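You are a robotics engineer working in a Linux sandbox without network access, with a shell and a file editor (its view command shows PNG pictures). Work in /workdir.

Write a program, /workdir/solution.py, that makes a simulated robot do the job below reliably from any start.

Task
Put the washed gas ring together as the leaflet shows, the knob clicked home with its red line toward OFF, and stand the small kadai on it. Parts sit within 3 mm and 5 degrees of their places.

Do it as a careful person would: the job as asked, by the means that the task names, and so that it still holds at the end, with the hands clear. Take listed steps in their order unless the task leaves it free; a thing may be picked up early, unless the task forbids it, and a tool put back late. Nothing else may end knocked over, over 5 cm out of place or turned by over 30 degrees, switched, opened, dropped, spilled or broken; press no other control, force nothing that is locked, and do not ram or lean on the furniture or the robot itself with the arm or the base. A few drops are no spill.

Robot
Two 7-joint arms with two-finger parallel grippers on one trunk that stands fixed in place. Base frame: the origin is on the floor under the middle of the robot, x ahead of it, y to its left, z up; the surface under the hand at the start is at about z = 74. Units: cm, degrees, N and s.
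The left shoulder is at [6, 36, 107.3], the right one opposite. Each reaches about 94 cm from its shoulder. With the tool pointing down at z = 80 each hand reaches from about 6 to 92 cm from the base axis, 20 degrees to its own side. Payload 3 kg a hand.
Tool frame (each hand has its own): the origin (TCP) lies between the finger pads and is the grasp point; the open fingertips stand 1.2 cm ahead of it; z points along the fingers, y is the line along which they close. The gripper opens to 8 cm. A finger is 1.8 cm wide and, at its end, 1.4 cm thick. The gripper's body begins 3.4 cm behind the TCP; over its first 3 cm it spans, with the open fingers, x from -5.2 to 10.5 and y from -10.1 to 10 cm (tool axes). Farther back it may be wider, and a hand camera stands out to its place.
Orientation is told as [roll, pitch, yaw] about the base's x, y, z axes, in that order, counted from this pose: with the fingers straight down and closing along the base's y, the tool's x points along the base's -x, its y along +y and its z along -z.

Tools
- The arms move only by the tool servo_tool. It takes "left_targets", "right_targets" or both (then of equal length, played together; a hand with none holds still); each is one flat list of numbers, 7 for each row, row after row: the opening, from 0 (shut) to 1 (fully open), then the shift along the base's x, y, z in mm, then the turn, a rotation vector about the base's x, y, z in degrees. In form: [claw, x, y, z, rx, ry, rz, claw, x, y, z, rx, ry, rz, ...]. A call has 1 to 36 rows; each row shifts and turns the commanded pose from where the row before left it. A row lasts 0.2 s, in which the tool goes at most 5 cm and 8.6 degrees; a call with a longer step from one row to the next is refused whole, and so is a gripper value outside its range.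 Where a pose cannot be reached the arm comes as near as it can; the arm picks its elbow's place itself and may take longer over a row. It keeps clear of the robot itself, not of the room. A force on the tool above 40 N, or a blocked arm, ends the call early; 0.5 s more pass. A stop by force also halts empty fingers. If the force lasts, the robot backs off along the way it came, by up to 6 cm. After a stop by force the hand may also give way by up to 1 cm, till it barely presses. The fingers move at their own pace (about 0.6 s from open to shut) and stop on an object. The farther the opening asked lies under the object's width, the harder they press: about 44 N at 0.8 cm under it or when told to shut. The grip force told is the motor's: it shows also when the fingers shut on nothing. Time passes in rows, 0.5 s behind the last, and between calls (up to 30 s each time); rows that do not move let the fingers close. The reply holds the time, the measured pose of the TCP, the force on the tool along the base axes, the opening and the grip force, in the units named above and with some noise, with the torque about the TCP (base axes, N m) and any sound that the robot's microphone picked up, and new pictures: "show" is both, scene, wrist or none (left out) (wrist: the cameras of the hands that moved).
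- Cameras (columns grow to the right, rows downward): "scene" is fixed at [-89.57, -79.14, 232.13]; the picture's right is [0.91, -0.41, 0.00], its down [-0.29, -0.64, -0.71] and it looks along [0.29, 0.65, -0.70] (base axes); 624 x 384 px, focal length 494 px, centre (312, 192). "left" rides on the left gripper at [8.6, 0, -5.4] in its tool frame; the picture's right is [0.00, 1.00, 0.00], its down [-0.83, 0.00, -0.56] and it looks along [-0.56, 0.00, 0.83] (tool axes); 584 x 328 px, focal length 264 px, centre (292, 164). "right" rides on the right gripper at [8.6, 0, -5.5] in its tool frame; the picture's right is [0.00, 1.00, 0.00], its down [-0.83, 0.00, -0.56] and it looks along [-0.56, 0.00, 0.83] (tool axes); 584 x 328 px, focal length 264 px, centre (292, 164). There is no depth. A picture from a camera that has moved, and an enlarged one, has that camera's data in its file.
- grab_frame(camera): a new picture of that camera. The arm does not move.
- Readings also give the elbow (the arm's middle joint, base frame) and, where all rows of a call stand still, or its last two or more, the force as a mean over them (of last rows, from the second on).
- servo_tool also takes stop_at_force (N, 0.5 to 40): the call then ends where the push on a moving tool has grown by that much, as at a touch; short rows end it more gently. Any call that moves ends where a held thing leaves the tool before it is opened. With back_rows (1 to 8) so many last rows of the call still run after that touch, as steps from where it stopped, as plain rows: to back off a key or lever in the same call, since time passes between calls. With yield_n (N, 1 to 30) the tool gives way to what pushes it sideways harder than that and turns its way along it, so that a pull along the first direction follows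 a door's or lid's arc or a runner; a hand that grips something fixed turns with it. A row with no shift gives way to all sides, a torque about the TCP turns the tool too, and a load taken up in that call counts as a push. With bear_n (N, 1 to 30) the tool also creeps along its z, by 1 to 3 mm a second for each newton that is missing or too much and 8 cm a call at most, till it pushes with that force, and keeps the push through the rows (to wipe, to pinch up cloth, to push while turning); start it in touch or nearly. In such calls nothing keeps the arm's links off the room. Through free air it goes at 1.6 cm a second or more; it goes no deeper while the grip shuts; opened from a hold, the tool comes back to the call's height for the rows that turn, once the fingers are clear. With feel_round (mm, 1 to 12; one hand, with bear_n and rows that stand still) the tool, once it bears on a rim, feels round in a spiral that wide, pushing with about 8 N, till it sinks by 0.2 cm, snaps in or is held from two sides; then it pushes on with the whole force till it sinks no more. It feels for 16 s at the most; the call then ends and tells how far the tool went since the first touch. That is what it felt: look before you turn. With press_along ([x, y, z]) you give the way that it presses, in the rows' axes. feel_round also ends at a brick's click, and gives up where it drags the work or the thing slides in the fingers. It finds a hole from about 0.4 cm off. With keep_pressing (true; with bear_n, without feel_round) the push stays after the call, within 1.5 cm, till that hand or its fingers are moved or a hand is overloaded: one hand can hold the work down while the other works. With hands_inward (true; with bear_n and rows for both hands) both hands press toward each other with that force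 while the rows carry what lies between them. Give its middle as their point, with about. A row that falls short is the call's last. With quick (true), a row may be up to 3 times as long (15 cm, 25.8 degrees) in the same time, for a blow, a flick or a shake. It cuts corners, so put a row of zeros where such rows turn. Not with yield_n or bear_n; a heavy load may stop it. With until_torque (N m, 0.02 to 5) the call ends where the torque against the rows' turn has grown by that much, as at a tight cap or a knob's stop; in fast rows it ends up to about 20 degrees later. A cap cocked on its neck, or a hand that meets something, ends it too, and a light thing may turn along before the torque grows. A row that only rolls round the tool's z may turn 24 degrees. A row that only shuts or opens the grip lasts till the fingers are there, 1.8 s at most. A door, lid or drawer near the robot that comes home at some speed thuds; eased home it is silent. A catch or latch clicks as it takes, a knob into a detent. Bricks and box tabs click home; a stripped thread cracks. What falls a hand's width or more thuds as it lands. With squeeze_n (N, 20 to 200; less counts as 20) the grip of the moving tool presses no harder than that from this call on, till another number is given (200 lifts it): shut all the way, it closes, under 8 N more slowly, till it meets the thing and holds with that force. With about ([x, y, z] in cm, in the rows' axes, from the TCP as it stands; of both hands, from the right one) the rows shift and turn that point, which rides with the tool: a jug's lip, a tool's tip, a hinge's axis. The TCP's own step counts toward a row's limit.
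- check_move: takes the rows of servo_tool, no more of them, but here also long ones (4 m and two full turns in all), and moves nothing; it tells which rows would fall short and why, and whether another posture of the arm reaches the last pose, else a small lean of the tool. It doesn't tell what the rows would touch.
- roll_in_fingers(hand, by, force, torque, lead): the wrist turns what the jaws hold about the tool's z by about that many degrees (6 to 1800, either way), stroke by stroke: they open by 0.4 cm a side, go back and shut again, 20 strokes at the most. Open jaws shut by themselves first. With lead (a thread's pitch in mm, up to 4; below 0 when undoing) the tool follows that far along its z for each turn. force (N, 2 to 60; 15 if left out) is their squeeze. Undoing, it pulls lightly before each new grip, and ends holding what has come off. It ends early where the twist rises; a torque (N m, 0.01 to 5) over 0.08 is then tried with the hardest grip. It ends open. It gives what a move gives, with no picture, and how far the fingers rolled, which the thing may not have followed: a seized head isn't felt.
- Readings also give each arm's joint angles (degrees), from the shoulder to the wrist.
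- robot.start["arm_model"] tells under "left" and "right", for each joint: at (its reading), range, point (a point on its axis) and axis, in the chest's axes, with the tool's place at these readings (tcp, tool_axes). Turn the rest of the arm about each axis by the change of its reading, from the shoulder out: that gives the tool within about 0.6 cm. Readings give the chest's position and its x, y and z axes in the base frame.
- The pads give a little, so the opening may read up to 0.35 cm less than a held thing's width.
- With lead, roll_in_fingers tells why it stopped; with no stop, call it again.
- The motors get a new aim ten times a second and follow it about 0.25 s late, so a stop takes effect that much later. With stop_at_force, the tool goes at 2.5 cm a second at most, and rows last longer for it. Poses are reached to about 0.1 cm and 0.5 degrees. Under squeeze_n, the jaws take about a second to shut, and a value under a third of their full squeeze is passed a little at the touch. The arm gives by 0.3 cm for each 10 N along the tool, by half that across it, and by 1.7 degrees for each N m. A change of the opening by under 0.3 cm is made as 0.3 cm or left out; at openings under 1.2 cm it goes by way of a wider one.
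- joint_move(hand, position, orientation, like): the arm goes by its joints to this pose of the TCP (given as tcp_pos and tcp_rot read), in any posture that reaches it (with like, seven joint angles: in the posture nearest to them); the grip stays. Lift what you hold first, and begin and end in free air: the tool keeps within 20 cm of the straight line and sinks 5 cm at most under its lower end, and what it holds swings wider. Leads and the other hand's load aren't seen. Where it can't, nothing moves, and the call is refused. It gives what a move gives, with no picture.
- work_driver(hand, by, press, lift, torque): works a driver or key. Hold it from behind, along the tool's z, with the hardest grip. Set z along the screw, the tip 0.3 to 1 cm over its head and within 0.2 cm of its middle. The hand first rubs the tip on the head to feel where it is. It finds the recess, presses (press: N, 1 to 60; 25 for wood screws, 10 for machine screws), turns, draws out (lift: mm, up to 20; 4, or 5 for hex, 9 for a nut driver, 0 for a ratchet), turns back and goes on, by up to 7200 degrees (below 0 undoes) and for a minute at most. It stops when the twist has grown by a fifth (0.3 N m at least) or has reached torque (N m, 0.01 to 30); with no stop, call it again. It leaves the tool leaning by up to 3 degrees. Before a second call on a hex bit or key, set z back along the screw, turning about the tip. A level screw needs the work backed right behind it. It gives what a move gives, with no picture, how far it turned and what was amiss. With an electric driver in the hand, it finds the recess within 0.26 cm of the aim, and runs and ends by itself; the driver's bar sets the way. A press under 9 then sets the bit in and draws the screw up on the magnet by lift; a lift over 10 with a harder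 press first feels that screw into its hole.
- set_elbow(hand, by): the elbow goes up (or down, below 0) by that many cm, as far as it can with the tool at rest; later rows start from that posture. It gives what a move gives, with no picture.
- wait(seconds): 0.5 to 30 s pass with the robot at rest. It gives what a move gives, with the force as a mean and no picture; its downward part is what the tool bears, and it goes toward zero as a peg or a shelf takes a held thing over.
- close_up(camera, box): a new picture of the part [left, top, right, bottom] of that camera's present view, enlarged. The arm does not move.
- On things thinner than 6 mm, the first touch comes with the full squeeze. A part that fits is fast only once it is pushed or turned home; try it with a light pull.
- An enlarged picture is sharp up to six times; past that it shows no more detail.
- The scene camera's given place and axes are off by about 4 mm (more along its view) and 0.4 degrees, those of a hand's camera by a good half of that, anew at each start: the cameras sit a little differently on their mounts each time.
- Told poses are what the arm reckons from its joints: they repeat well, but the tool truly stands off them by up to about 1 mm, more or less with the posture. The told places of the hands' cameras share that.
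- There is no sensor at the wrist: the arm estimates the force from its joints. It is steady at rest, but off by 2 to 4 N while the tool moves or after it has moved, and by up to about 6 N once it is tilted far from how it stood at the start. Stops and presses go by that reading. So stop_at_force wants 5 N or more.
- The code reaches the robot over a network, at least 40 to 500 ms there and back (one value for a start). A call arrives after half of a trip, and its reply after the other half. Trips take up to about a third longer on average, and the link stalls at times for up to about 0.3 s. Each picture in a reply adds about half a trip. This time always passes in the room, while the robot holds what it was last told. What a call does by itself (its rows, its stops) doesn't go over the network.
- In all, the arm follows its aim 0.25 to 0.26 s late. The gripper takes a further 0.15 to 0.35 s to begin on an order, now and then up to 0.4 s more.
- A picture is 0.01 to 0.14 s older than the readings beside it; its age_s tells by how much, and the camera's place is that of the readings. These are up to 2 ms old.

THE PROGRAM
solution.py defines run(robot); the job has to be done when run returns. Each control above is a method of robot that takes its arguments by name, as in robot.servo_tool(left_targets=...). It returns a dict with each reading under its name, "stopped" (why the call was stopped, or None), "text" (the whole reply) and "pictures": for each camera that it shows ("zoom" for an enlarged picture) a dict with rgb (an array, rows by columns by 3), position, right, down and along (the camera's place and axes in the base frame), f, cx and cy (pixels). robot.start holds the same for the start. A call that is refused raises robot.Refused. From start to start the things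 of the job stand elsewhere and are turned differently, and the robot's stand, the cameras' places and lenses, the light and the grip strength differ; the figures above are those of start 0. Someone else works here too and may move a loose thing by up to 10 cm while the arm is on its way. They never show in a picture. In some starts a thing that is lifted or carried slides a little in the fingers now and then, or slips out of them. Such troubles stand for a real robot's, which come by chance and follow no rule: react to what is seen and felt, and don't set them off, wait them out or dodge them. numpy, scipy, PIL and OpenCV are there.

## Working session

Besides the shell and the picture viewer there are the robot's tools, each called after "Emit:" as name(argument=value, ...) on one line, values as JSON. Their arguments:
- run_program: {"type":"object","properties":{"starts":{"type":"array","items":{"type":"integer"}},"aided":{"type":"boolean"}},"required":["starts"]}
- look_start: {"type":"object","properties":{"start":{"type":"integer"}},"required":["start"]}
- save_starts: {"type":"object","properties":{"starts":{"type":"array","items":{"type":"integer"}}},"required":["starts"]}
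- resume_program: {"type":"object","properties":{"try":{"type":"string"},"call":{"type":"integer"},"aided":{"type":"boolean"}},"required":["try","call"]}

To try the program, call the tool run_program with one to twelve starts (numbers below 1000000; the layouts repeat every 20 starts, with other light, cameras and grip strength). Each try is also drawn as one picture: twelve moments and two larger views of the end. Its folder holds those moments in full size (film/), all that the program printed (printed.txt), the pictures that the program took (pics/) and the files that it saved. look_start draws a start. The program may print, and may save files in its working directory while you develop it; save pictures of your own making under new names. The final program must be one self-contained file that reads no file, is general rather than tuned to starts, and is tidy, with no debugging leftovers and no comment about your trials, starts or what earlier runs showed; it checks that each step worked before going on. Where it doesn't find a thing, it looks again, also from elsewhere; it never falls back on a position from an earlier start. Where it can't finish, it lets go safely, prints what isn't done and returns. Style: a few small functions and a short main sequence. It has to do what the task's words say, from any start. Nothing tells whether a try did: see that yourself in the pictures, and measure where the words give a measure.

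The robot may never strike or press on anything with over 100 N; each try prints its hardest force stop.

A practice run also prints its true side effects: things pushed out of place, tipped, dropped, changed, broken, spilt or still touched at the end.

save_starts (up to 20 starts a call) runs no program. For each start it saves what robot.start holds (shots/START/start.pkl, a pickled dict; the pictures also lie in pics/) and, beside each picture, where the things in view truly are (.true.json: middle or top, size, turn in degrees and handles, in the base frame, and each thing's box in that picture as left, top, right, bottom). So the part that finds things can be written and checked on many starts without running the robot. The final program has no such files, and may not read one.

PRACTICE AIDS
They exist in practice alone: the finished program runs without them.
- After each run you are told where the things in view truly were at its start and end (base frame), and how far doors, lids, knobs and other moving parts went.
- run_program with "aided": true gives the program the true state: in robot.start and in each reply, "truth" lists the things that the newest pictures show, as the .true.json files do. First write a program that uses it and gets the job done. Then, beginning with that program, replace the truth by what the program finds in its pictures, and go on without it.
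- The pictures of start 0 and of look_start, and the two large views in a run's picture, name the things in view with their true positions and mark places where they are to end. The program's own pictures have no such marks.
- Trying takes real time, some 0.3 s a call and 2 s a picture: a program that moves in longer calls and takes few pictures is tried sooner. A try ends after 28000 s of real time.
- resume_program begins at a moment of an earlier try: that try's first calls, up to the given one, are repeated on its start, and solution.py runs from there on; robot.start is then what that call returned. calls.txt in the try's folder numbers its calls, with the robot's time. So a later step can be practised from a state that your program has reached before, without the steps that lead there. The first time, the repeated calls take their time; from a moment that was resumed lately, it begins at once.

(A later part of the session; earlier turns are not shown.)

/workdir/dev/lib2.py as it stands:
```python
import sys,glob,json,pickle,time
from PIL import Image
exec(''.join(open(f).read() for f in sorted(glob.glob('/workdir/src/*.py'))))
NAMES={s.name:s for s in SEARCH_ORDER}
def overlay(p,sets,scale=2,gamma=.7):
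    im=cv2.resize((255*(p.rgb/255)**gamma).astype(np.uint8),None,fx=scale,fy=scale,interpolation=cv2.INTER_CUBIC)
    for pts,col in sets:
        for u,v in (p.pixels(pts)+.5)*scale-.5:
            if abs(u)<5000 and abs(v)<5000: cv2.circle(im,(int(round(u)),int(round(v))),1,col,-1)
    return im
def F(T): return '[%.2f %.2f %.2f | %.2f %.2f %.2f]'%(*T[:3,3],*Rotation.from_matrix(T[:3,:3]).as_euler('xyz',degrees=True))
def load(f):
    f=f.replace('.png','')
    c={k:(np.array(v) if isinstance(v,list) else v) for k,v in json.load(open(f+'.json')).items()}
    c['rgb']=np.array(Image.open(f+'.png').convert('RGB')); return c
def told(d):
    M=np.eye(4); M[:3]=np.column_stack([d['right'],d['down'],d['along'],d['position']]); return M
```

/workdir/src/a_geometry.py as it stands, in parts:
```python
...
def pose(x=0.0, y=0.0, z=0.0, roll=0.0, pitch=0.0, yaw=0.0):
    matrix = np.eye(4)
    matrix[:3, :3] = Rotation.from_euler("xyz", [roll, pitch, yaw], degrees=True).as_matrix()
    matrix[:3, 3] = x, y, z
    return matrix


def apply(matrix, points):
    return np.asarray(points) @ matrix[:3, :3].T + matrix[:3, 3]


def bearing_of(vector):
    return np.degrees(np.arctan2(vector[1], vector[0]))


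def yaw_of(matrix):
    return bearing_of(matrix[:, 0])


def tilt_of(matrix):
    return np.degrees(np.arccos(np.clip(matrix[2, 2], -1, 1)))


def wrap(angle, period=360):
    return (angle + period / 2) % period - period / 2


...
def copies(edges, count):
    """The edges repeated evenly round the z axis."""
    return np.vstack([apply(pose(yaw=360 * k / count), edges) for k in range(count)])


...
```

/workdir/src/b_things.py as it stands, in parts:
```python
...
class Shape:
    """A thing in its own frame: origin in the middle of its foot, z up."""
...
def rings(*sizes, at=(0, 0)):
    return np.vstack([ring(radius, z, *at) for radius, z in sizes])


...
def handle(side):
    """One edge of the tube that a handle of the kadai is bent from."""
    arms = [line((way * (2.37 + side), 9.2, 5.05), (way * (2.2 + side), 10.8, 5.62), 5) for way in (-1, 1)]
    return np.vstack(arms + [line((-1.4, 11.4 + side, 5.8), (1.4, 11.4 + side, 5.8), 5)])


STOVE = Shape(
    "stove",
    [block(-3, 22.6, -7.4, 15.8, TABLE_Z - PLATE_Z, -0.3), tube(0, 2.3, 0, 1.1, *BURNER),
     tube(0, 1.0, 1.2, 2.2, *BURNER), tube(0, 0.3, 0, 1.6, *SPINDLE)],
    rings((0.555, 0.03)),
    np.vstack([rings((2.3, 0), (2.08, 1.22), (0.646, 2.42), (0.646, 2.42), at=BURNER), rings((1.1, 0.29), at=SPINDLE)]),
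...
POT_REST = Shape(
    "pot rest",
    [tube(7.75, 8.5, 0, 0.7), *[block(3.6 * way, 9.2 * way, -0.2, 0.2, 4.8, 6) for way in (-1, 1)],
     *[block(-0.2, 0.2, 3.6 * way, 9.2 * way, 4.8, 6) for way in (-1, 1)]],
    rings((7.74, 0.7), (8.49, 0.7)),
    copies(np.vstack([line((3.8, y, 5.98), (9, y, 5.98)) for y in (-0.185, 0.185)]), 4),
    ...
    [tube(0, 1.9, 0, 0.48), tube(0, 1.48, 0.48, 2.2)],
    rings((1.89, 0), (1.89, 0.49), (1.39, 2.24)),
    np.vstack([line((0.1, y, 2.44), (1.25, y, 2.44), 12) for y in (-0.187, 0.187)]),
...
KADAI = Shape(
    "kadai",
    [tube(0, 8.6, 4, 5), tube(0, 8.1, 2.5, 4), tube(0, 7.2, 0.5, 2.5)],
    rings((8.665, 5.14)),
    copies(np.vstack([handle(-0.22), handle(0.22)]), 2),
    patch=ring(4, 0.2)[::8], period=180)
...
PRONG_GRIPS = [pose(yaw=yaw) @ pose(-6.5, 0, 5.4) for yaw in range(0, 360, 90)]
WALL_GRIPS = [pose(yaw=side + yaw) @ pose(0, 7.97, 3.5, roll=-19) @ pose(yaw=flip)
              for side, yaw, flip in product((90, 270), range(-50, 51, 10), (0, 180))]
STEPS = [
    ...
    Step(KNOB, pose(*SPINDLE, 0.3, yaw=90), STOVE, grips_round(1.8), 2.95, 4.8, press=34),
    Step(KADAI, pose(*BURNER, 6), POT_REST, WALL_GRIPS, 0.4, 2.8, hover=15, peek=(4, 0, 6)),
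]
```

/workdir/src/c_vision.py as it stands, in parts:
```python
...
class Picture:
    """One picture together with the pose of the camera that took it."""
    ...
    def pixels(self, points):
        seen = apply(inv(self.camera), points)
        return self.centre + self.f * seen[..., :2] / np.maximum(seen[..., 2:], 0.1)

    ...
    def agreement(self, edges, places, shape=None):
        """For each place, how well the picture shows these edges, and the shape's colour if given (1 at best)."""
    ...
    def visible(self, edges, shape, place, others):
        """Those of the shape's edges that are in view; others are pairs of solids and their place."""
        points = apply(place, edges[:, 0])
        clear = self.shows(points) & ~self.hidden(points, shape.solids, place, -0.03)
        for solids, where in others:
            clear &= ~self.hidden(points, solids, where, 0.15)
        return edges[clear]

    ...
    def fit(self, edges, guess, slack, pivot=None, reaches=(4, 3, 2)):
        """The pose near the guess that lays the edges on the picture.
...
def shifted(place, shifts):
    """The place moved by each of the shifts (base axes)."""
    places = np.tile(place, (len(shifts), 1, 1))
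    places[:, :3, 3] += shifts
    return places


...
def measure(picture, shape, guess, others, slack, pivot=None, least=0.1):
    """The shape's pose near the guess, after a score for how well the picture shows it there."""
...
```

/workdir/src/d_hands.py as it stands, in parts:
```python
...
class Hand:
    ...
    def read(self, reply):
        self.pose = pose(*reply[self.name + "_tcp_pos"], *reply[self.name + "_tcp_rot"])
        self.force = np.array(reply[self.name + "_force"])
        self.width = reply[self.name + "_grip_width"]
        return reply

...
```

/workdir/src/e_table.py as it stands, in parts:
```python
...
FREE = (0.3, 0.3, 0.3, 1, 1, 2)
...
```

View /workdir/pics/a.png

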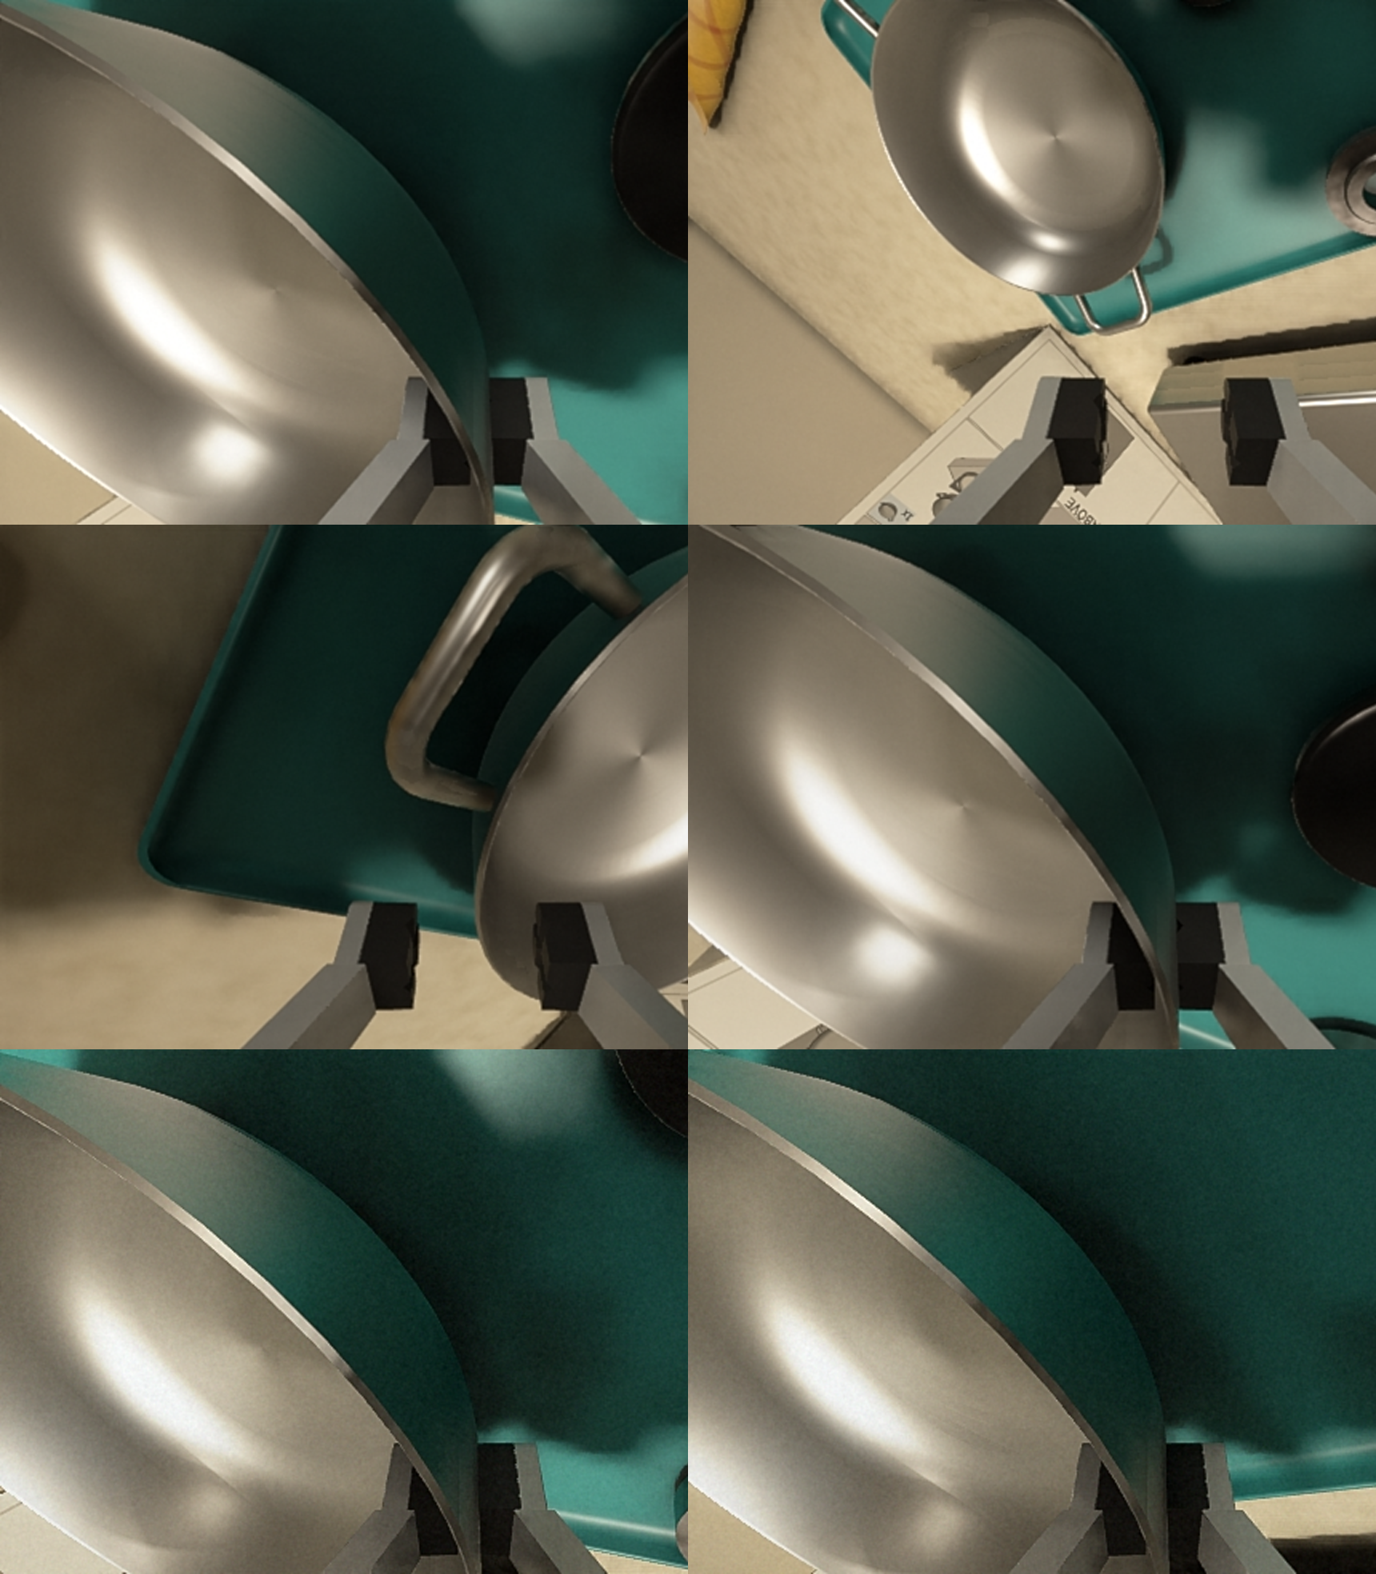

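```bash
cd /workdir && cat > dev/k2.py <<'EOF'
exec(open('dev/lib2.py').read())
# in-hand pictures at facet grips: where are the band's edges, on the plane of the rim?
for run in ('015_start3','015_start1'):
    L=pickle.load(open(f'runs/{run}/log.pkl','rb'))
    for i,e in enumerate(L):
        if e['name']!='kadai' or e['opening']>0: continue
        T=e['truth'][0]; g=inv(T)@e['hand']
        ang=bearing_of(g[:2,3]); 
        p=Picture(e['full'],e['camera'])
        out=[]
        eye=apply(inv(T),e['camera'][:3,3]); sgn=np.sign(wrap(bearing_of(eye)-ang))
        for da in (15,25,35,45,55):
            a=np.radians(ang+sgn*da); rs=np.arange(8.0,9.2,0.01)
            prof=0
            for dd in np.radians(np.arange(-2,2.1,.5)):
                px=p.pixels(apply(T,np.c_[rs*np.cos(a+dd),rs*np.sin(a+dd),5.14+0*rs])).astype(np.float32)
                prof=prof+cv2.remap(p.soft,px[None],None,cv2.INTER_LINEAR)[0]
            s=norm(np.gradient(prof,axis=0),axis=1); s=np.convolve(s,np.ones(5),'same')
            pk=[k for k in range(3,len(s)-3) if s[k]>=s[k-3:k+4].max()]; pk=sorted(sorted(pk,key=lambda k:-s[k])[:2])
            out.append('%.2f/%.2f'%tuple(rs[pk]) if len(pk)==2 else '-')
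        print(run,i,'ang %.1f R %.2f z %.2f eye r %.1f z %.1f'%(ang%22.5,norm(g[:2,3]),g[2,3],norm(eye[:2]),eye[2]),out)
EOF
python3 dev/k2.py; cat dev/ba.py | head -60
```

```text
015_start3 2 ang 12.2 R 7.84 z 3.49 eye r 12.6 z 8.6 ['8.46/8.88', '8.43/8.66', '8.44/8.62', '8.41/8.61', '8.39/8.58']
015_start3 6 ang 12.2 R 7.85 z 3.57 eye r 12.5 z 8.7 ['8.46/8.84', '8.45/8.68', '8.49/8.67', '8.47/8.67', '8.47/8.66']
015_start3 10 ang 12.6 R 7.83 z 3.59 eye r 12.6 z 8.7 ['8.46/8.85', '8.47/8.70', '8.53/8.71', '8.52/8.71', '8.55/8.99']
015_start3 14 ang 13.0 R 7.89 z 3.51 eye r 12.7 z 8.6 ['8.52/8.96', '8.51/8.73', '8.51/8.69', '8.46/8.66', '8.48/8.64']
015_start3 18 ang 10.1 R 7.89 z 3.77 eye r 13.0 z 8.7 ['8.49/8.97', '8.13/8.51', '8.54/8.71', '8.55/8.74', '8.56/8.74']
015_start3 22 ang 1.6 R 7.93 z 3.61 eye r 12.5 z 8.7 ['8.43/8.84', '8.41/8.64', '8.44/8.62', '8.41/8.61', '8.39/8.60']
015_start3 26 ang 22.5 R 7.86 z 3.38 eye r 12.6 z 8.4 ['8.48/8.87', '8.49/8.70', '8.51/8.69', '8.48/8.68', '8.47/8.66']
015_start3 30 ang 9.5 R 7.85 z 3.61 eye r 12.3 z 8.8 ['8.40/8.79', '8.39/8.62', '8.43/8.61', '8.41/8.60', '8.41/8.60']
015_start3 34 ang 15.9 R 7.83 z 3.68 eye r 12.9 z 8.8 ['8.14/8.91', '8.06/8.28', '8.19/9.03', '8.15/8.43', '8.15/8.52']
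015_start1 2 ang 11.5 R 7.80 z 3.48 eye r 12.7 z 8.1 ['8.53/8.92', '8.57/8.78', '8.61/8.80', '8.61/8.82', '8.60/8.80']
015_start1 8 ang 10.9 R 7.80 z 3.54 eye r 12.7 z 8.2 ['8.49/8.90', '8.52/8.72', '8.54/8.73', '8.52/8.73', '8.52/8.72']
015_start1 15 ang 11.3 R 7.84 z 3.60 eye r 12.6 z 8.3 ['8.40/8.93', '8.38/8.59', '8.40/8.55', '8.33/8.54', '8.32/8.52']
015_start1 19 ang 11.8 R 7.85 z 3.63 eye r 12.6 z 8.3 ['8.45/8.86', '8.21/8.44', '8.44/8.62', '8.42/8.62', '8.41/8.61']
015_start1 23 ang 0.2 R 7.90 z 3.62 eye r 12.8 z 8.3 ['8.46/8.95', '8.47/8.68', '8.50/8.69', '8.50/8.71', '8.56/8.71']
015_start1 27 ang 1.0 R 7.87 z 3.56 eye r 12.8 z 8.3 ['8.50/8.95', '8.53/8.74', '8.56/8.76', '8.57/8.77', '8.58/8.77']
015_start1 32 ang 9.0 R 7.86 z 3.76 eye r 12.5 z 8.4 ['8.42/8.79', '8.45/8.67', '8.52/8.71', '8.55/8.74', '8.58/8.77']
exec(open('/workdir/dev/lib.py').read())
from scipy.sparse import lil_matrix
def ringn(r,z,n,x=0,y=0):
    a=np.linspace(0,2*np.pi,n,endpoint=False)[:,None]+[0,.01]; return np.stack([x+r*np.cos(a),y+r*np.sin(a),z+0*a],-1)
def RS(p,n=48): return [ringn(p[i],p[i+1],n) for i in range(0,len(p),2)]
def handle(p,o): 
    x0,y0,z0,x1,y1,z1=p
    L=lambda a,b: line(a,b,5)
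    return copies(np.vstack([L((s*(x0+o),9.2,z0),(s*(x1+o),10.8,z1)) for s in(-1,1)]+[L((-1.4,y1+o,y0),(1.4,y1+o,y0))]),2)
M={'stove':(STOVE,[.555,.02,12.65,4.2,2.3,0,2.05,1.35,.65,2.45,.05,-3.4,1.1,.3,1.0,1.35,1.1,0.],lambda p:[ringn(p[0],p[1],24)]+[ringn(p[i],p[i+1],32,p[2],p[3]) for i in(4,6,8,14)]+[ringn(p[i],p[i+1],24,p[10],p[11]) for i in (12,16)]),
 'drip tray':(DRIP_TRAY,[7.6,1.1,2.38,1.15,3.1,.2,2.72,1.15],RS),
 'burner base':(BASE,[1.065,2.2,1.85,1.6,2.7,1.6,2.7,.45,1.7,2.2],RS),
 'flame ring':(FLAME_RING,[1.92,1.3,2.9,1.3,2.9,0],RS),
 'burner top':(TOP,[2.9,1.25,2.95,.6],RS),
 'pot rest':(POT_REST,[7.8,.6,8.5,.6,.2,6],lambda p:RS(p[:4],64)+[copies(np.vstack([line((3.8,y,p[5]),(9,y,p[5])) for y in(-p[4],p[4])]),4)]),
 'knob':(KNOB,[1.9,0,1.9,.48,1.39,2.3,1.55,.48,.19,2.42],lambda p:RS(p[:8])+[np.vstack([line((.1,y,p[9]),(1.25,y,p[9])) for y in(-p[8],p[8])])]),
 'kadai':(KADAI,[8.7,5.12,2.35,5.8,4.9,2.25,11.55,5.55,.3],lambda p:RS(p[:2],64)+[handle(p[2:8],p[8]),handle(p[2:8],-p[8])])}
logs=[e for d in sys.argv[2:] for f in glob.glob(f'runs/{d}/log.pkl') for e in pickle.load(open(f,'rb'))]
for name in (M if sys.argv[1]=='all' else sys.argv[1].split(',')):
    sh,p0,fn=M[name]; p0=np.array(p0,float); V=[]
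    for e in logs:
        if e['name']!=name or e['truth'] is None: continue
        T=e['truth'][0]
        if sh.period==0: T=pose(*T[:3,3])
        else: T=T@pose(yaw=round((yaw_of(e['place'])-yaw_of(T))/sh.period)*sh.period)
        pl=e['place'] if sh.period else pose(*e['place'][:3,3])
        V.append([Picture(e['zoom'],e['camera']),T,e['others'],np.r_[(inv(T)@pl)[:3,3],0,0,yaw_of(inv(T)@pl)]])
    n=len(p0); x=np.r_[p0,np.ravel([v[3] for v in V])]; sig=np.array([.08,.08,.06,.25,.25,.7])
    gid=np.concatenate([[k]*len(g) for k,g in enumerate(fn(p0))])
    for reach in (5,3,2,2):
        E=np.vstack(fn(x[:n])); obs=[]
        for i,(p,T,oth,_) in enumerate(V):
            pl=T@pose(*x[n+6*i:n+6*i+6]); P=apply(pl,E[:,0]); ok=p.shows(P)&~p.hidden(P,sh.solids,pl,-.08)
            for so,w in oth: ok&=~p.hidden(P,so,w,.15)
            obs.append((ok,*p.nearest_edges(apply(pl,E[ok]),reach)))
        def res(x,raw=False):
            E=np.vstack(fn(x[:n]))[:,0]; r=[]
            for i,((p,T,_,_),(ok,q,nn,w)) in enumerate(zip(V,obs)):
                c=x[n+6*i:n+6*i+6]; m=((p.pixels(apply(T@pose(*c),E[ok]))-q)*nn).sum(1)
                if raw: r.append(m); continue
                m=m*w; r+=[.4*m/np.sqrt(np.hypot(1,m*5/reach)),c/sig]
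            return np.concatenate(r if raw else r+[(x[:n]-p0)/.15])
        S=lil_matrix((len(res(x)),len(x))); S[:,:n]=1; k=0
        for i,o in enumerate(obs): m=o[0].sum()+6; S[k:k+m,n+6*i:n+6*i+6]=1; k+=m
        x=least_squares(res,x,jac_sparsity=S,x_scale=np.r_[[.03]*n,np.tile(sig,len(V))],max_nfev=25).x
    r=res(x,True); g=np.concatenate([gid[o[0]] for o in obs]); w=np.concatenate([o[3] for o in obs]); C=x[n:].reshape(-1,6)
    print(name,len(V),x[:n].round(3).tolist()); print('   groups med|r|,w,n',[(round(float(np.median(abs(r[g==k]))),2),round(float(w[g==k].mean()),2),int((g==k).sum())) for k in np.unique(g)]); print('   pose mean',C.mean(0).round(2),'sd',C.std(0).round(2))
```

```bash
cd /workdir && cat > dev/k3.py <<'EOF'
exec(open('dev/lib2.py').read())
import copy
def shape(rs,handles=True):
    return Shape('k',KADAI.solids,rings(*rs),copies(np.vstack([handle(-0.22), handle(0.22)]), 2) if handles else (),patch=KADAI.patch,period=180)
V={'one':shape([(8.665,5.14)]),'two':shape([(8.665,5.14),(8.47,5.14)]),'one-nh':shape([(8.665,5.14)],0)}
R={}
for run in ('015_start3','015_start1','014_start3','014_start4','014_start0','013_start1'):
    try: L=pickle.load(open(f'runs/{run}/log.pkl','rb'))
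    except: continue
    for i,e in enumerate(L):
        if e['name']!='kadai' or e['truth'] is None: continue
        T=e['truth'][0]; g=inv(T)@e['hand']; z=Picture(e['zoom'],e['camera'])
        if e['opening']==0:
            if abs(bearing_of(g[:2,3])%22.5-11.25)>2.5: continue
            kind='held'; a=(bearing_of(g[:2,3])//22.5)*22.5+11.25-90
            grip=min([pose(yaw=a)@pose(0,7.84,3.5,roll=-19)@pose(yaw=f) for f in(0,180)],key=lambda q:norm(q-g))
            guess=e['hand']@inv(grip); opts={'tight':((.2,.04,.2,.3,1,.3),e['hand']),'none':((1e-4,)*6,None)}
        else:
            kind='far' if g[2,3]>12 else 'near'; guess=T; opts={'free':(FREE,None),'lying':((.5,.5,.05,.1,.1,2),None)}
        for vn,sh in V.items():
            for on,(sl,pv) in opts.items():
                ed=z.visible(sh.sharp,sh,guess,e['others']); P=z.fit(ed,guess,sl,pv)
                d=e['hand'][:3,:3].T@(P[:3,3]-T[:3,3]); sg=np.sign((inv(e['hand'])@T)[1,3])
                w=P[:3,3]-T[:3,3]; ex=e['hand'][:3,0]; ey=np.cross([0,0,1],ex)*sg
                R.setdefault((kind,run,vn,on),[]).append([w@ex,w@ey,w[2],tilt_of(P),z.agreement(ed,P[None])[0]])
np.set_printoptions(suppress=True,precision=2)
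for k in sorted(R):
    if k[0]=='held' and k[2]=='one-nh' or k[3]=='none' and k[2]!='two': continue
    print(*k,len(R[k]),np.mean(R[k],0),np.std(R[k],0))
EOF
python3 dev/k3.py
```

```text
far 014_start0 one free 3 [-0.02  0.23 -0.1   0.81  0.68] [0.06 0.05 0.02 0.48 0.05]
far 014_start0 one lying 3 [-0.07  0.12 -0.02  0.04  0.66] [0.02 0.04 0.03 0.01 0.07]
far 014_start0 one-nh free 3 [-0.11  0.21  0.01  0.96  0.71] [0.04 0.04 0.06 0.28 0.06]
far 014_start0 one-nh lying 3 [-0.18  0.09  0.07  0.04  0.68] [0.07 0.01 0.01 0.02 0.12]
far 014_start0 two free 3 [ 0.07  0.28 -0.13  1.59  0.64] [0.05 0.07 0.04 0.5  0.03]
far 014_start0 two lying 3 [-0.05  0.02  0.06  0.07  0.58] [0.03 0.04 0.01 0.03 0.  ]
far 014_start3 one free 16 [-0.12 -0.06 -0.08  0.64  0.77] [0.04 0.04 0.03 0.08 0.02]
far 014_start3 one lying 16 [-0.1  -0.03 -0.08  0.1   0.75] [0.02 0.03 0.01 0.02 0.03]
far 014_start3 one-nh free 16 [-0.14 -0.1  -0.04  0.67  0.77] [0.04 0.05 0.03 0.13 0.03]
far 014_start3 one-nh lying 16 [-0.09 -0.04 -0.06  0.07  0.72] [0.03 0.03 0.01 0.03 0.04]
far 014_start3 two free 16 [-0.1  -0.03 -0.03  0.39  0.68] [0.04 0.06 0.06 0.18 0.03]
far 014_start3 two lying 16 [-0.09 -0.02 -0.03  0.04  0.68] [0.03 0.02 0.02 0.01 0.03]
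far 014_start4 one free 5 [-0.07 -0.01  0.04  0.21  0.76] [0.02 0.02 0.02 0.09 0.03]
far 014_start4 one lying 5 [-0.06  0.01  0.02  0.03  0.76] [0.02 0.02 0.02 0.01 0.03]
far 014_start4 one-nh free 5 [-0.08 -0.04  0.07  0.26  0.73] [0.02 0.02 0.02 0.11 0.03]
far 014_start4 one-nh lying 5 [-0.05 -0.    0.03  0.03  0.74] [0.02 0.02 0.02 0.01 0.03]
far 014_start4 two free 5 [-0.05  0.    0.08  0.18  0.71] [0.02 0.02 0.01 0.06 0.02]
far 014_start4 two lying 5 [-0.06 -0.01  0.07  0.05  0.71] [0.02 0.02 0.01 0.02 0.02]
far 015_start1 one free 20 [-0.12 -0.08 -0.02  0.58  0.8 ] [0.07 0.08 0.07 0.2  0.02]
far 015_start1 one lying 20 [-0.09 -0.02 -0.06  0.08  0.8 ] [0.07 0.04 0.04 0.01 0.02]
far 015_start1 one-nh free 20 [-0.12 -0.08 -0.01  0.62  0.8 ] [0.08 0.08 0.06 0.14 0.03]
far 015_start1 one-nh lying 20 [-0.09 -0.04 -0.04  0.08  0.79] [0.07 0.04 0.03 0.02 0.02]
far 015_start1 two free 20 [-0.1  -0.1   0.07  0.55  0.72] [0.07 0.09 0.1  0.35 0.03]
far 015_start1 two lying 20 [-0.1  -0.05  0.01  0.04  0.74] [0.07 0.04 0.03 0.02 0.03]
far 015_start3 one free 18 [-0.12 -0.06 -0.06  0.62  0.83] [0.04 0.05 0.04 0.19 0.02]
far 015_start3 one lying 18 [-0.09 -0.03 -0.08  0.1   0.82] [0.03 0.03 0.04 0.03 0.02]
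far 015_start3 one-nh free 18 [-0.13 -0.08 -0.04  0.57  0.84] [0.04 0.04 0.04 0.2  0.03]
far 015_start3 one-nh lying 18 [-0.1  -0.06 -0.04  0.08  0.82] [0.03 0.03 0.04 0.02 0.02]
far 015_start3 two free 18 [-0.1  -0.09  0.03  0.55  0.76] [0.04 0.08 0.05 0.21 0.01]
far 015_start3 two lying 18 [-0.1  -0.05 -0.01  0.07  0.77] [0.03 0.03 0.04 0.02 0.01]
held 015_start1 one tight 5 [0.14 0.02 0.13 0.58 0.6 ] [0.08 0.04 0.09 0.22 0.2 ]
held 015_start1 two none 5 [0.07 0.01 0.09 0.22 0.27] [0.11 0.03 0.08 0.07 0.07]
held 015_start1 two tight 5 [0.15 0.01 0.13 0.66 0.54] [0.07 0.04 0.09 0.45 0.18]
held 015_start3 one tight 6 [-0.   -0.04  0.1   0.27  0.66] [0.14 0.04 0.1  0.12 0.09]
held 015_start3 two none 6 [-0.08 -0.02  0.07  0.22  0.46] [0.15 0.02 0.1  0.16 0.13]
held 015_start3 two tight 6 [-0.05 -0.05  0.12  0.3   0.57] [0.11 0.04 0.09 0.16 0.12]
near 013_start1 one free 3 [ 0.05  0.01 -0.01  0.38  0.75] [0.07 0.03 0.01 0.14 0.06]
near 013_start1 one lying 3 [ 0.04  0.02 -0.    0.08  0.76] [0.07 0.04 0.   0.05 0.05]
near 013_start1 one-nh free 3 [0.05 0.   0.   0.37 0.75] [0.07 0.03 0.02 0.12 0.05]
near 013_start1 one-nh lying 3 [0.05 0.02 0.01 0.08 0.75] [0.07 0.03 0.01 0.05 0.05]
near 013_start1 two free 3 [ 0.07  0.03 -0.01  0.56  0.68] [0.08 0.03 0.01 0.14 0.06]
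near 013_start1 two lying 3 [-0.01 -0.02  0.03  0.07  0.66] [0.03 0.02 0.02 0.01 0.06]
near 014_start0 one free 1 [-0.37  0.04  0.2   0.35  0.8 ] [0. 0. 0. 0. 0.]
near 014_start0 one lying 1 [-0.23  0.09  0.11  0.01  0.78] [0. 0. 0. 0. 0.]
near 014_start0 one-nh free 1 [-0.37  0.04  0.2   0.35  0.78] [0. 0. 0. 0. 0.]
near 014_start0 one-nh lying 1 [-0.22  0.09  0.11  0.01  0.77] [0. 0. 0. 0. 0.]
near 014_start0 two free 1 [-0.06  0.15  0.06  0.5   0.64] [0. 0. 0. 0. 0.]
near 014_start0 two lying 1 [-0.17  0.1   0.1   0.12  0.65] [0. 0. 0. 0. 0.]
near 014_start3 one free 8 [-0.03  0.01 -0.04  0.21  0.73] [0.02 0.03 0.02 0.05 0.04]
near 014_start3 one lying 8 [-0.02  0.   -0.04  0.04  0.72] [0.03 0.03 0.02 0.01 0.04]
near 014_start3 one-nh free 8 [-0.03  0.01 -0.04  0.22  0.72] [0.03 0.03 0.02 0.08 0.04]
near 014_start3 one-nh lying 8 [-0.02  0.   -0.04  0.04  0.71] [0.03 0.03 0.02 0.01 0.04]
near 014_start3 two free 8 [-0.05  0.02 -0.02  0.27  0.64] [0.03 0.03 0.01 0.11 0.05]
near 014_start3 two lying 8 [-0.05  0.   -0.02  0.04  0.64] [0.03 0.03 0.02 0.02 0.05]
near 014_start4 one free 3 [0.01 0.02 0.02 0.49 0.73] [0.06 0.03 0.01 0.05 0.04]
near 014_start4 one lying 3 [-0.05 -0.01  0.01  0.08  0.76] [0.04 0.03 0.04 0.05 0.01]
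near 014_start4 one-nh free 3 [0.02 0.02 0.01 0.53 0.72] [0.07 0.03 0.02 0.09 0.04]
near 014_start4 one-nh lying 3 [-0.05 -0.01  0.01  0.07  0.75] [0.04 0.03 0.04 0.05 0.01]
near 014_start4 two free 3 [0.02 0.02 0.02 0.52 0.69] [0.05 0.02 0.02 0.01 0.02]
near 014_start4 two lying 3 [-0.05 -0.03  0.03  0.11  0.69] [0.04 0.03 0.03 0.06 0.01]
near 015_start1 one free 9 [ 0.03  0.07 -0.07  0.45  0.76] [0.1  0.06 0.06 0.22 0.02]
near 015_start1 one lying 9 [-0.07  0.03 -0.01  0.07  0.76] [0.08 0.03 0.02 0.04 0.03]
near 015_start1 one-nh free 9 [ 0.03  0.07 -0.07  0.43  0.77] [0.1  0.05 0.06 0.23 0.04]
near 015_start1 one-nh lying 9 [-0.07  0.03 -0.01  0.06  0.77] [0.07 0.03 0.02 0.03 0.04]
near 015_start1 two free 9 [ 0.02  0.07 -0.05  0.42  0.68] [0.09 0.05 0.06 0.31 0.04]
near 015_start1 two lying 9 [-0.06  0.    0.    0.07  0.67] [0.07 0.04 0.03 0.05 0.05]
near 015_start3 one free 9 [-0.04  0.01 -0.02  0.3   0.79] [0.03 0.04 0.01 0.17 0.05]
near 015_start3 one lying 9 [-0.03 -0.   -0.02  0.06  0.78] [0.03 0.03 0.01 0.03 0.05]
near 015_start3 one-nh free 9 [-0.05  0.01 -0.02  0.3   0.81] [0.02 0.04 0.01 0.17 0.03]
near 015_start3 one-nh lying 9 [-0.03 -0.01 -0.01  0.06  0.79] [0.03 0.03 0.01 0.03 0.03]
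near 015_start3 two free 9 [-0.    0.02 -0.04  0.3   0.74] [0.05 0.04 0.02 0.21 0.05]
near 015_start3 two lying 9 [-0.03 -0.01 -0.01  0.06  0.73] [0.02 0.03 0.02 0.02 0.05]
```

```bash
cd /workdir && python3 - <<'EOF'
p='src/b_things.py'; s=open(p).read()
s=s.replace("rings((1.89, 0), (1.89, 0.49), (1.39, 2.24))","rings((1.89, 0), (1.89, 0.49), (1.53, 0.49), (1.39, 2.24))")
s=s.replace("rings((8.665, 5.14)),","rings((8.665, 5.14), (8.47, 5.14)),")
s=s.replace('''pose(0, 7.97, 3.5, roll=-19) @ pose(yaw=flip)
              for side, yaw, flip in product((90, 270), range(-50, 51, 10), (0, 180))]''','''pose(0, 7.84, 3.5, roll=-19) @ pose(yaw=flip)
              for side, yaw, flip in product((90, 270), np.linspace(-56.25, 56.25, 6), (0, 180))]''')
s=s.replace("WALL_GRIPS, 0.4,","WALL_GRIPS, 0.3,")
open(p,'w').write(s)
EOF
cat > dev/h1.py <<'EOF'
exec(open('dev/lib2.py').read())
def cases(runs):
    out=[]
    for run in runs:
        for f in sorted(glob.glob(f'runs/{run}/log.pkl')):
            L=pickle.load(open(f,'rb'))
            for i,e in enumerate(L):
                if e['opening']!=0 or e['truth'] is None: continue
                sh=NAMES[e['name']]; T=e['truth'][0]; g=inv(T)@e['hand']
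                if norm(g[:3,3])>(10 if sh in(KADAI,POT_REST) else 3) or sh is STOVE: continue
                if sh is POT_REST and g[2,3]>6.5: continue
                if sh is KADAI and abs(bearing_of(g[:2,3])%22.5-11.25)>2.5: continue
                if e['truth'][1]>2: continue
                if sh.period==0: T=pose(*T[:3,3],yaw=yaw_of(e['hand']))
                out.append((f.split('/')[1],i,sh,T,e))
    return out
RANDOM=np.random.default_rng(0)
def scattered(places,spread,pivot,count):
    changes=RANDOM.normal(size=(count,6))*spread
    moves=shifted(pose(),changes[:,:3]); moves[:,:3,:3]=Rotation.from_rotvec(changes[:,3:],degrees=True).as_matrix()
    return pivot@moves@inv(pivot)@places[RANDOM.integers(len(places),size=count)]
def climb(p,edges,place,spread,pivot,n=4000,scales=(1,.4,.15),keep=30):
    places=place[None]
    for sc in scales:
        places=scattered(places,np.multiply(spread,sc),pivot,n)
        places=places[np.argsort(p.agreement(edges,places))[-keep:]]
    return places[-1]
if __name__=='__main__':
    C=cases(['013_*','014_start[234]','015_*']); rng=np.random.default_rng(1); R={}
    for run,i,sh,T,e in C:
        p=Picture(e['full'],e['camera']); z=Picture(e['zoom'],e['camera']); H=e['hand']
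        flat=sh in(KADAI,POT_REST)
        sl=(.2,.04,.2,.3,1,.3 if flat else 2)
        for slide in (0,1):
            prior=H@pose(*(rng.normal(size=3)*(.04,.03,.04)))@(pose(rng.normal()*.3,0,rng.uniform(0,.7),pitch=rng.normal()*3) if slide else pose())@inv(H)@T
            ed=p.visible(sh.edges,sh,prior,e['others']); t=time.time()
            gs=[climb(p,ed,prior,(.07,.05,.07,.4,.7,sl[5]/2),H,2000),climb(p,ed,prior,(.5,.05,.6,.4,8,sl[5]/2),H,8000,(1,.3,.1,.03),60)]
            ms=[measure(p,sh,g,e['others'],sl,H) for g in gs]
            k=int(ms[1][0]>ms[0][0]+.05); sc,P=ms[k]
            P=z.fit(z.visible(sh.sharp,sh,P,e['others']),P,sl,H)
            d=H[:3,:3].T@(P[:3,3]-T[:3,3])
            R.setdefault((sh.name,slide),[]).append([*d,tilt_of(P),sc,k,time.time()-t])
            if norm(d)>.33: print(run,i,sh.name,slide,d.round(2),'%.1f'%tilt_of(P),np.round([m[0] for m in ms],2))
    np.set_printoptions(suppress=True,precision=2)
    for k in sorted(R): print(*k,len(R[k]),np.mean(R[k],0),np.std(R[k],0)[:4],'minscore %.2f'%np.min(R[k],0)[4])
EOF
python3 dev/h1.py
```

```text
014_start4 35 pot rest 1 [ 0.04 -0.02 -0.62] 2.7 [0.53 0.66]
burner base 0 12 [ 0.03  0.01 -0.05  0.22  0.75  0.    0.11] [0.03 0.04 0.04 0.11] minscore 0.67
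burner base 1 12 [ 0.03  0.01 -0.05  0.24  0.74  0.58  0.11] [0.02 0.04 0.04 0.11] minscore 0.66
burner top 0 9 [ 0.04  0.01 -0.03  0.55  0.74  0.    0.11] [0.05 0.04 0.06 0.35] minscore 0.64
burner top 1 9 [ 0.05  0.01 -0.03  0.56  0.73  0.44  0.11] [0.06 0.04 0.06 0.51] minscore 0.64
drip tray 0 12 [ 0.04 -0.01  0.01  0.47  0.71  0.    0.15] [0.05 0.04 0.04 0.34] minscore 0.62
drip tray 1 12 [ 0.04 -0.01 -0.    0.62  0.71  0.5   0.15] [0.06 0.04 0.05 0.64] minscore 0.60
flame ring 0 9 [ 0.01 -0.01 -0.06  0.14  0.79  0.    0.11] [0.02 0.04 0.02 0.08] minscore 0.69
flame ring 1 9 [ 0.01 -0.01 -0.06  0.15  0.77  0.33  0.11] [0.02 0.04 0.02 0.08] minscore 0.67
kadai 0 11 [-0.   -0.04  0.08  0.8   0.74  0.    0.12] [0.05 0.07 0.07 0.25] minscore 0.65
kadai 1 11 [ 0.   -0.04  0.1   0.77  0.74  0.64  0.11] [0.07 0.09 0.08 0.26] minscore 0.64
knob 0 25 [-0.05 -0.    0.    0.72  0.68  0.    0.11] [0.04 0.04 0.05 0.4 ] minscore 0.63
knob 1 25 [-0.07 -0.01 -0.    1.09  0.66  0.52  0.12] [0.06 0.03 0.05 0.85] minscore 0.60
pot rest 0 9 [ 0.03 -0.01 -0.01  0.41  0.73  0.    0.17] [0.04 0.02 0.07 0.3 ] minscore 0.64
pot rest 1 9 [ 0.04 -0.01 -0.07  0.66  0.73  0.33  0.16] [0.04 0.02 0.2  0.78] minscore 0.63
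```

```bash
cd /workdir && cat > dev/h2.py <<'EOF'
__name__='x'
exec(open('dev/h1.py').read())
def climb(p,edges,guess,spread,pivot,pen=0.05):
    places=guess[None]
    for scale,count in ((1,8000),(.3,4000),(.1,4000)):
        changes=RANDOM.normal(size=(count,6))*spread*scale*RANDOM.uniform(.3,1.2,(count,1))**2
        moves=shifted(pose(),changes[:,:3]); moves[:,:3,:3]=Rotation.from_rotvec(changes[:,3:],degrees=True).as_matrix()
        places=pivot@moves@inv(pivot)@places[RANDOM.integers(len(places),size=count)]
        places=places[np.argsort(p.agreement(edges,places)-pen*norm(places[:,:3,3]-guess[:3,3],axis=1))[-40:]]
    return places[-1]
C=cases(['013_*','014_start[234]','015_*']); rng=np.random.default_rng(1); R={}
for run,i,sh,T,e in C:
    p=Picture(e['full'],e['camera']); z=Picture(e['zoom'],e['camera']); H=e['hand']
    flat=sh in(KADAI,POT_REST)
    sl=(.2,.04,.2,.3,1,.3 if flat else 2)
    for slide in (0,0,1,1,1,2):
        prior=H@pose(*(rng.normal(size=3)*(.04,.03,.04)))@(pose(rng.normal()*.3*slide,0,rng.uniform(0,.7)*slide,pitch=rng.normal()*3*slide) if slide else pose())@inv(H)@T
        ed=p.visible(sh.edges,sh,prior,e['others']); t=time.time()
        g=climb(p,ed,prior,np.array((.7,.1,.8,.6,10,sl[5]*1.5)),H)
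        sc,P=measure(p,sh,g,e['others'],sl,H)
        P=z.fit(z.visible(sh.sharp,sh,P,e['others']),P,sl,H)
        d=H[:3,:3].T@(P[:3,3]-T[:3,3])
        R.setdefault((sh.name,slide),[]).append([*d,tilt_of(P),sc,time.time()-t])
        if norm(d)>.33: print(run,i,sh.name,slide,d.round(2),'%.1f'%tilt_of(P),'%.2f'%sc)
np.set_printoptions(suppress=True,precision=2)
for k in sorted(R): print(*k,len(R[k]),np.mean(R[k],0),np.std(R[k],0)[:4],'minscore %.2f'%np.min(R[k],0)[4])
EOF
python3 dev/h2.py
```

```text
013_start1 42 knob 2 [-0.36 -0.09  0.43] 1.8 0.50
013_start1 44 knob 2 [-0.46 -0.03  0.54] 0.4 0.40
014_start3 29 burner top 2 [-0.2  -0.02  0.66] 8.6 0.41
014_start3 43 knob 2 [-0.12  0.04  0.68] 41.2 0.46
014_start4 37 pot rest 1 [ 0.09  0.08 -0.4 ] 2.0 0.74
014_start4 37 pot rest 2 [ 0.06  0.03 -0.51] 3.0 0.74
015_start3 14 kadai 1 [ 0.58  0.02 -0.11] 1.2 0.62
burner base 0 24 [ 0.03  0.01 -0.05  0.2   0.74  0.05] [0.02 0.04 0.04 0.11] minscore 0.66
burner base 1 36 [ 0.03  0.01 -0.05  0.22  0.74  0.05] [0.03 0.04 0.04 0.11] minscore 0.66
burner base 2 12 [ 0.03  0.01 -0.05  0.24  0.74  0.05] [0.02 0.04 0.04 0.09] minscore 0.66
burner top 0 18 [ 0.04  0.01 -0.03  0.55  0.73  0.05] [0.04 0.04 0.06 0.4 ] minscore 0.64
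burner top 1 27 [ 0.04  0.   -0.03  0.55  0.74  0.05] [0.05 0.04 0.06 0.41] minscore 0.63
burner top 2 9 [0.02 0.   0.06 1.51 0.71 0.05] [0.09 0.04 0.22 2.53] minscore 0.41
drip tray 0 24 [ 0.04 -0.01  0.01  0.46  0.71  0.07] [0.05 0.03 0.04 0.38] minscore 0.60
drip tray 1 36 [ 0.04 -0.01  0.01  0.46  0.71  0.07] [0.05 0.03 0.04 0.32] minscore 0.60
drip tray 2 12 [ 0.05 -0.   -0.    0.78  0.7   0.07] [0.06 0.04 0.04 0.8 ] minscore 0.59
flame ring 0 18 [ 0.01 -0.01 -0.06  0.18  0.78  0.05] [0.02 0.04 0.02 0.07] minscore 0.69
flame ring 1 27 [ 0.01 -0.01 -0.06  0.16  0.79  0.05] [0.02 0.04 0.02 0.1 ] minscore 0.67
flame ring 2 9 [ 0.   -0.01 -0.06  0.16  0.78  0.05] [0.03 0.04 0.03 0.11] minscore 0.68
kadai 0 22 [ 0.02 -0.02  0.09  0.71  0.74  0.06] [0.05 0.05 0.07 0.3 ] minscore 0.65
kadai 1 33 [ 0.04 -0.02  0.1   0.76  0.74  0.06] [0.11 0.06 0.09 0.38] minscore 0.62
kadai 2 11 [ 0.03 -0.01  0.1   0.75  0.74  0.06] [0.06 0.05 0.08 0.4 ] minscore 0.65
knob 0 50 [-0.05 -0.   -0.    0.75  0.68  0.05] [0.04 0.04 0.05 0.69] minscore 0.62
knob 1 75 [-0.06 -0.01 -0.01  0.98  0.68  0.05] [0.05 0.04 0.06 0.98] minscore 0.62
knob 2 25 [-0.09 -0.01  0.05  2.96  0.64  0.05] [0.11 0.04 0.2  7.85] minscore 0.40
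pot rest 0 18 [ 0.03 -0.01 -0.01  0.4   0.73  0.07] [0.04 0.02 0.07 0.3 ] minscore 0.63
pot rest 1 27 [ 0.03 -0.01 -0.03  0.46  0.73  0.07] [0.04 0.03 0.1  0.42] minscore 0.63
pot rest 2 9 [ 0.03 -0.01 -0.07  0.7   0.73  0.08] [0.04 0.02 0.17 0.86] minscore 0.62
```

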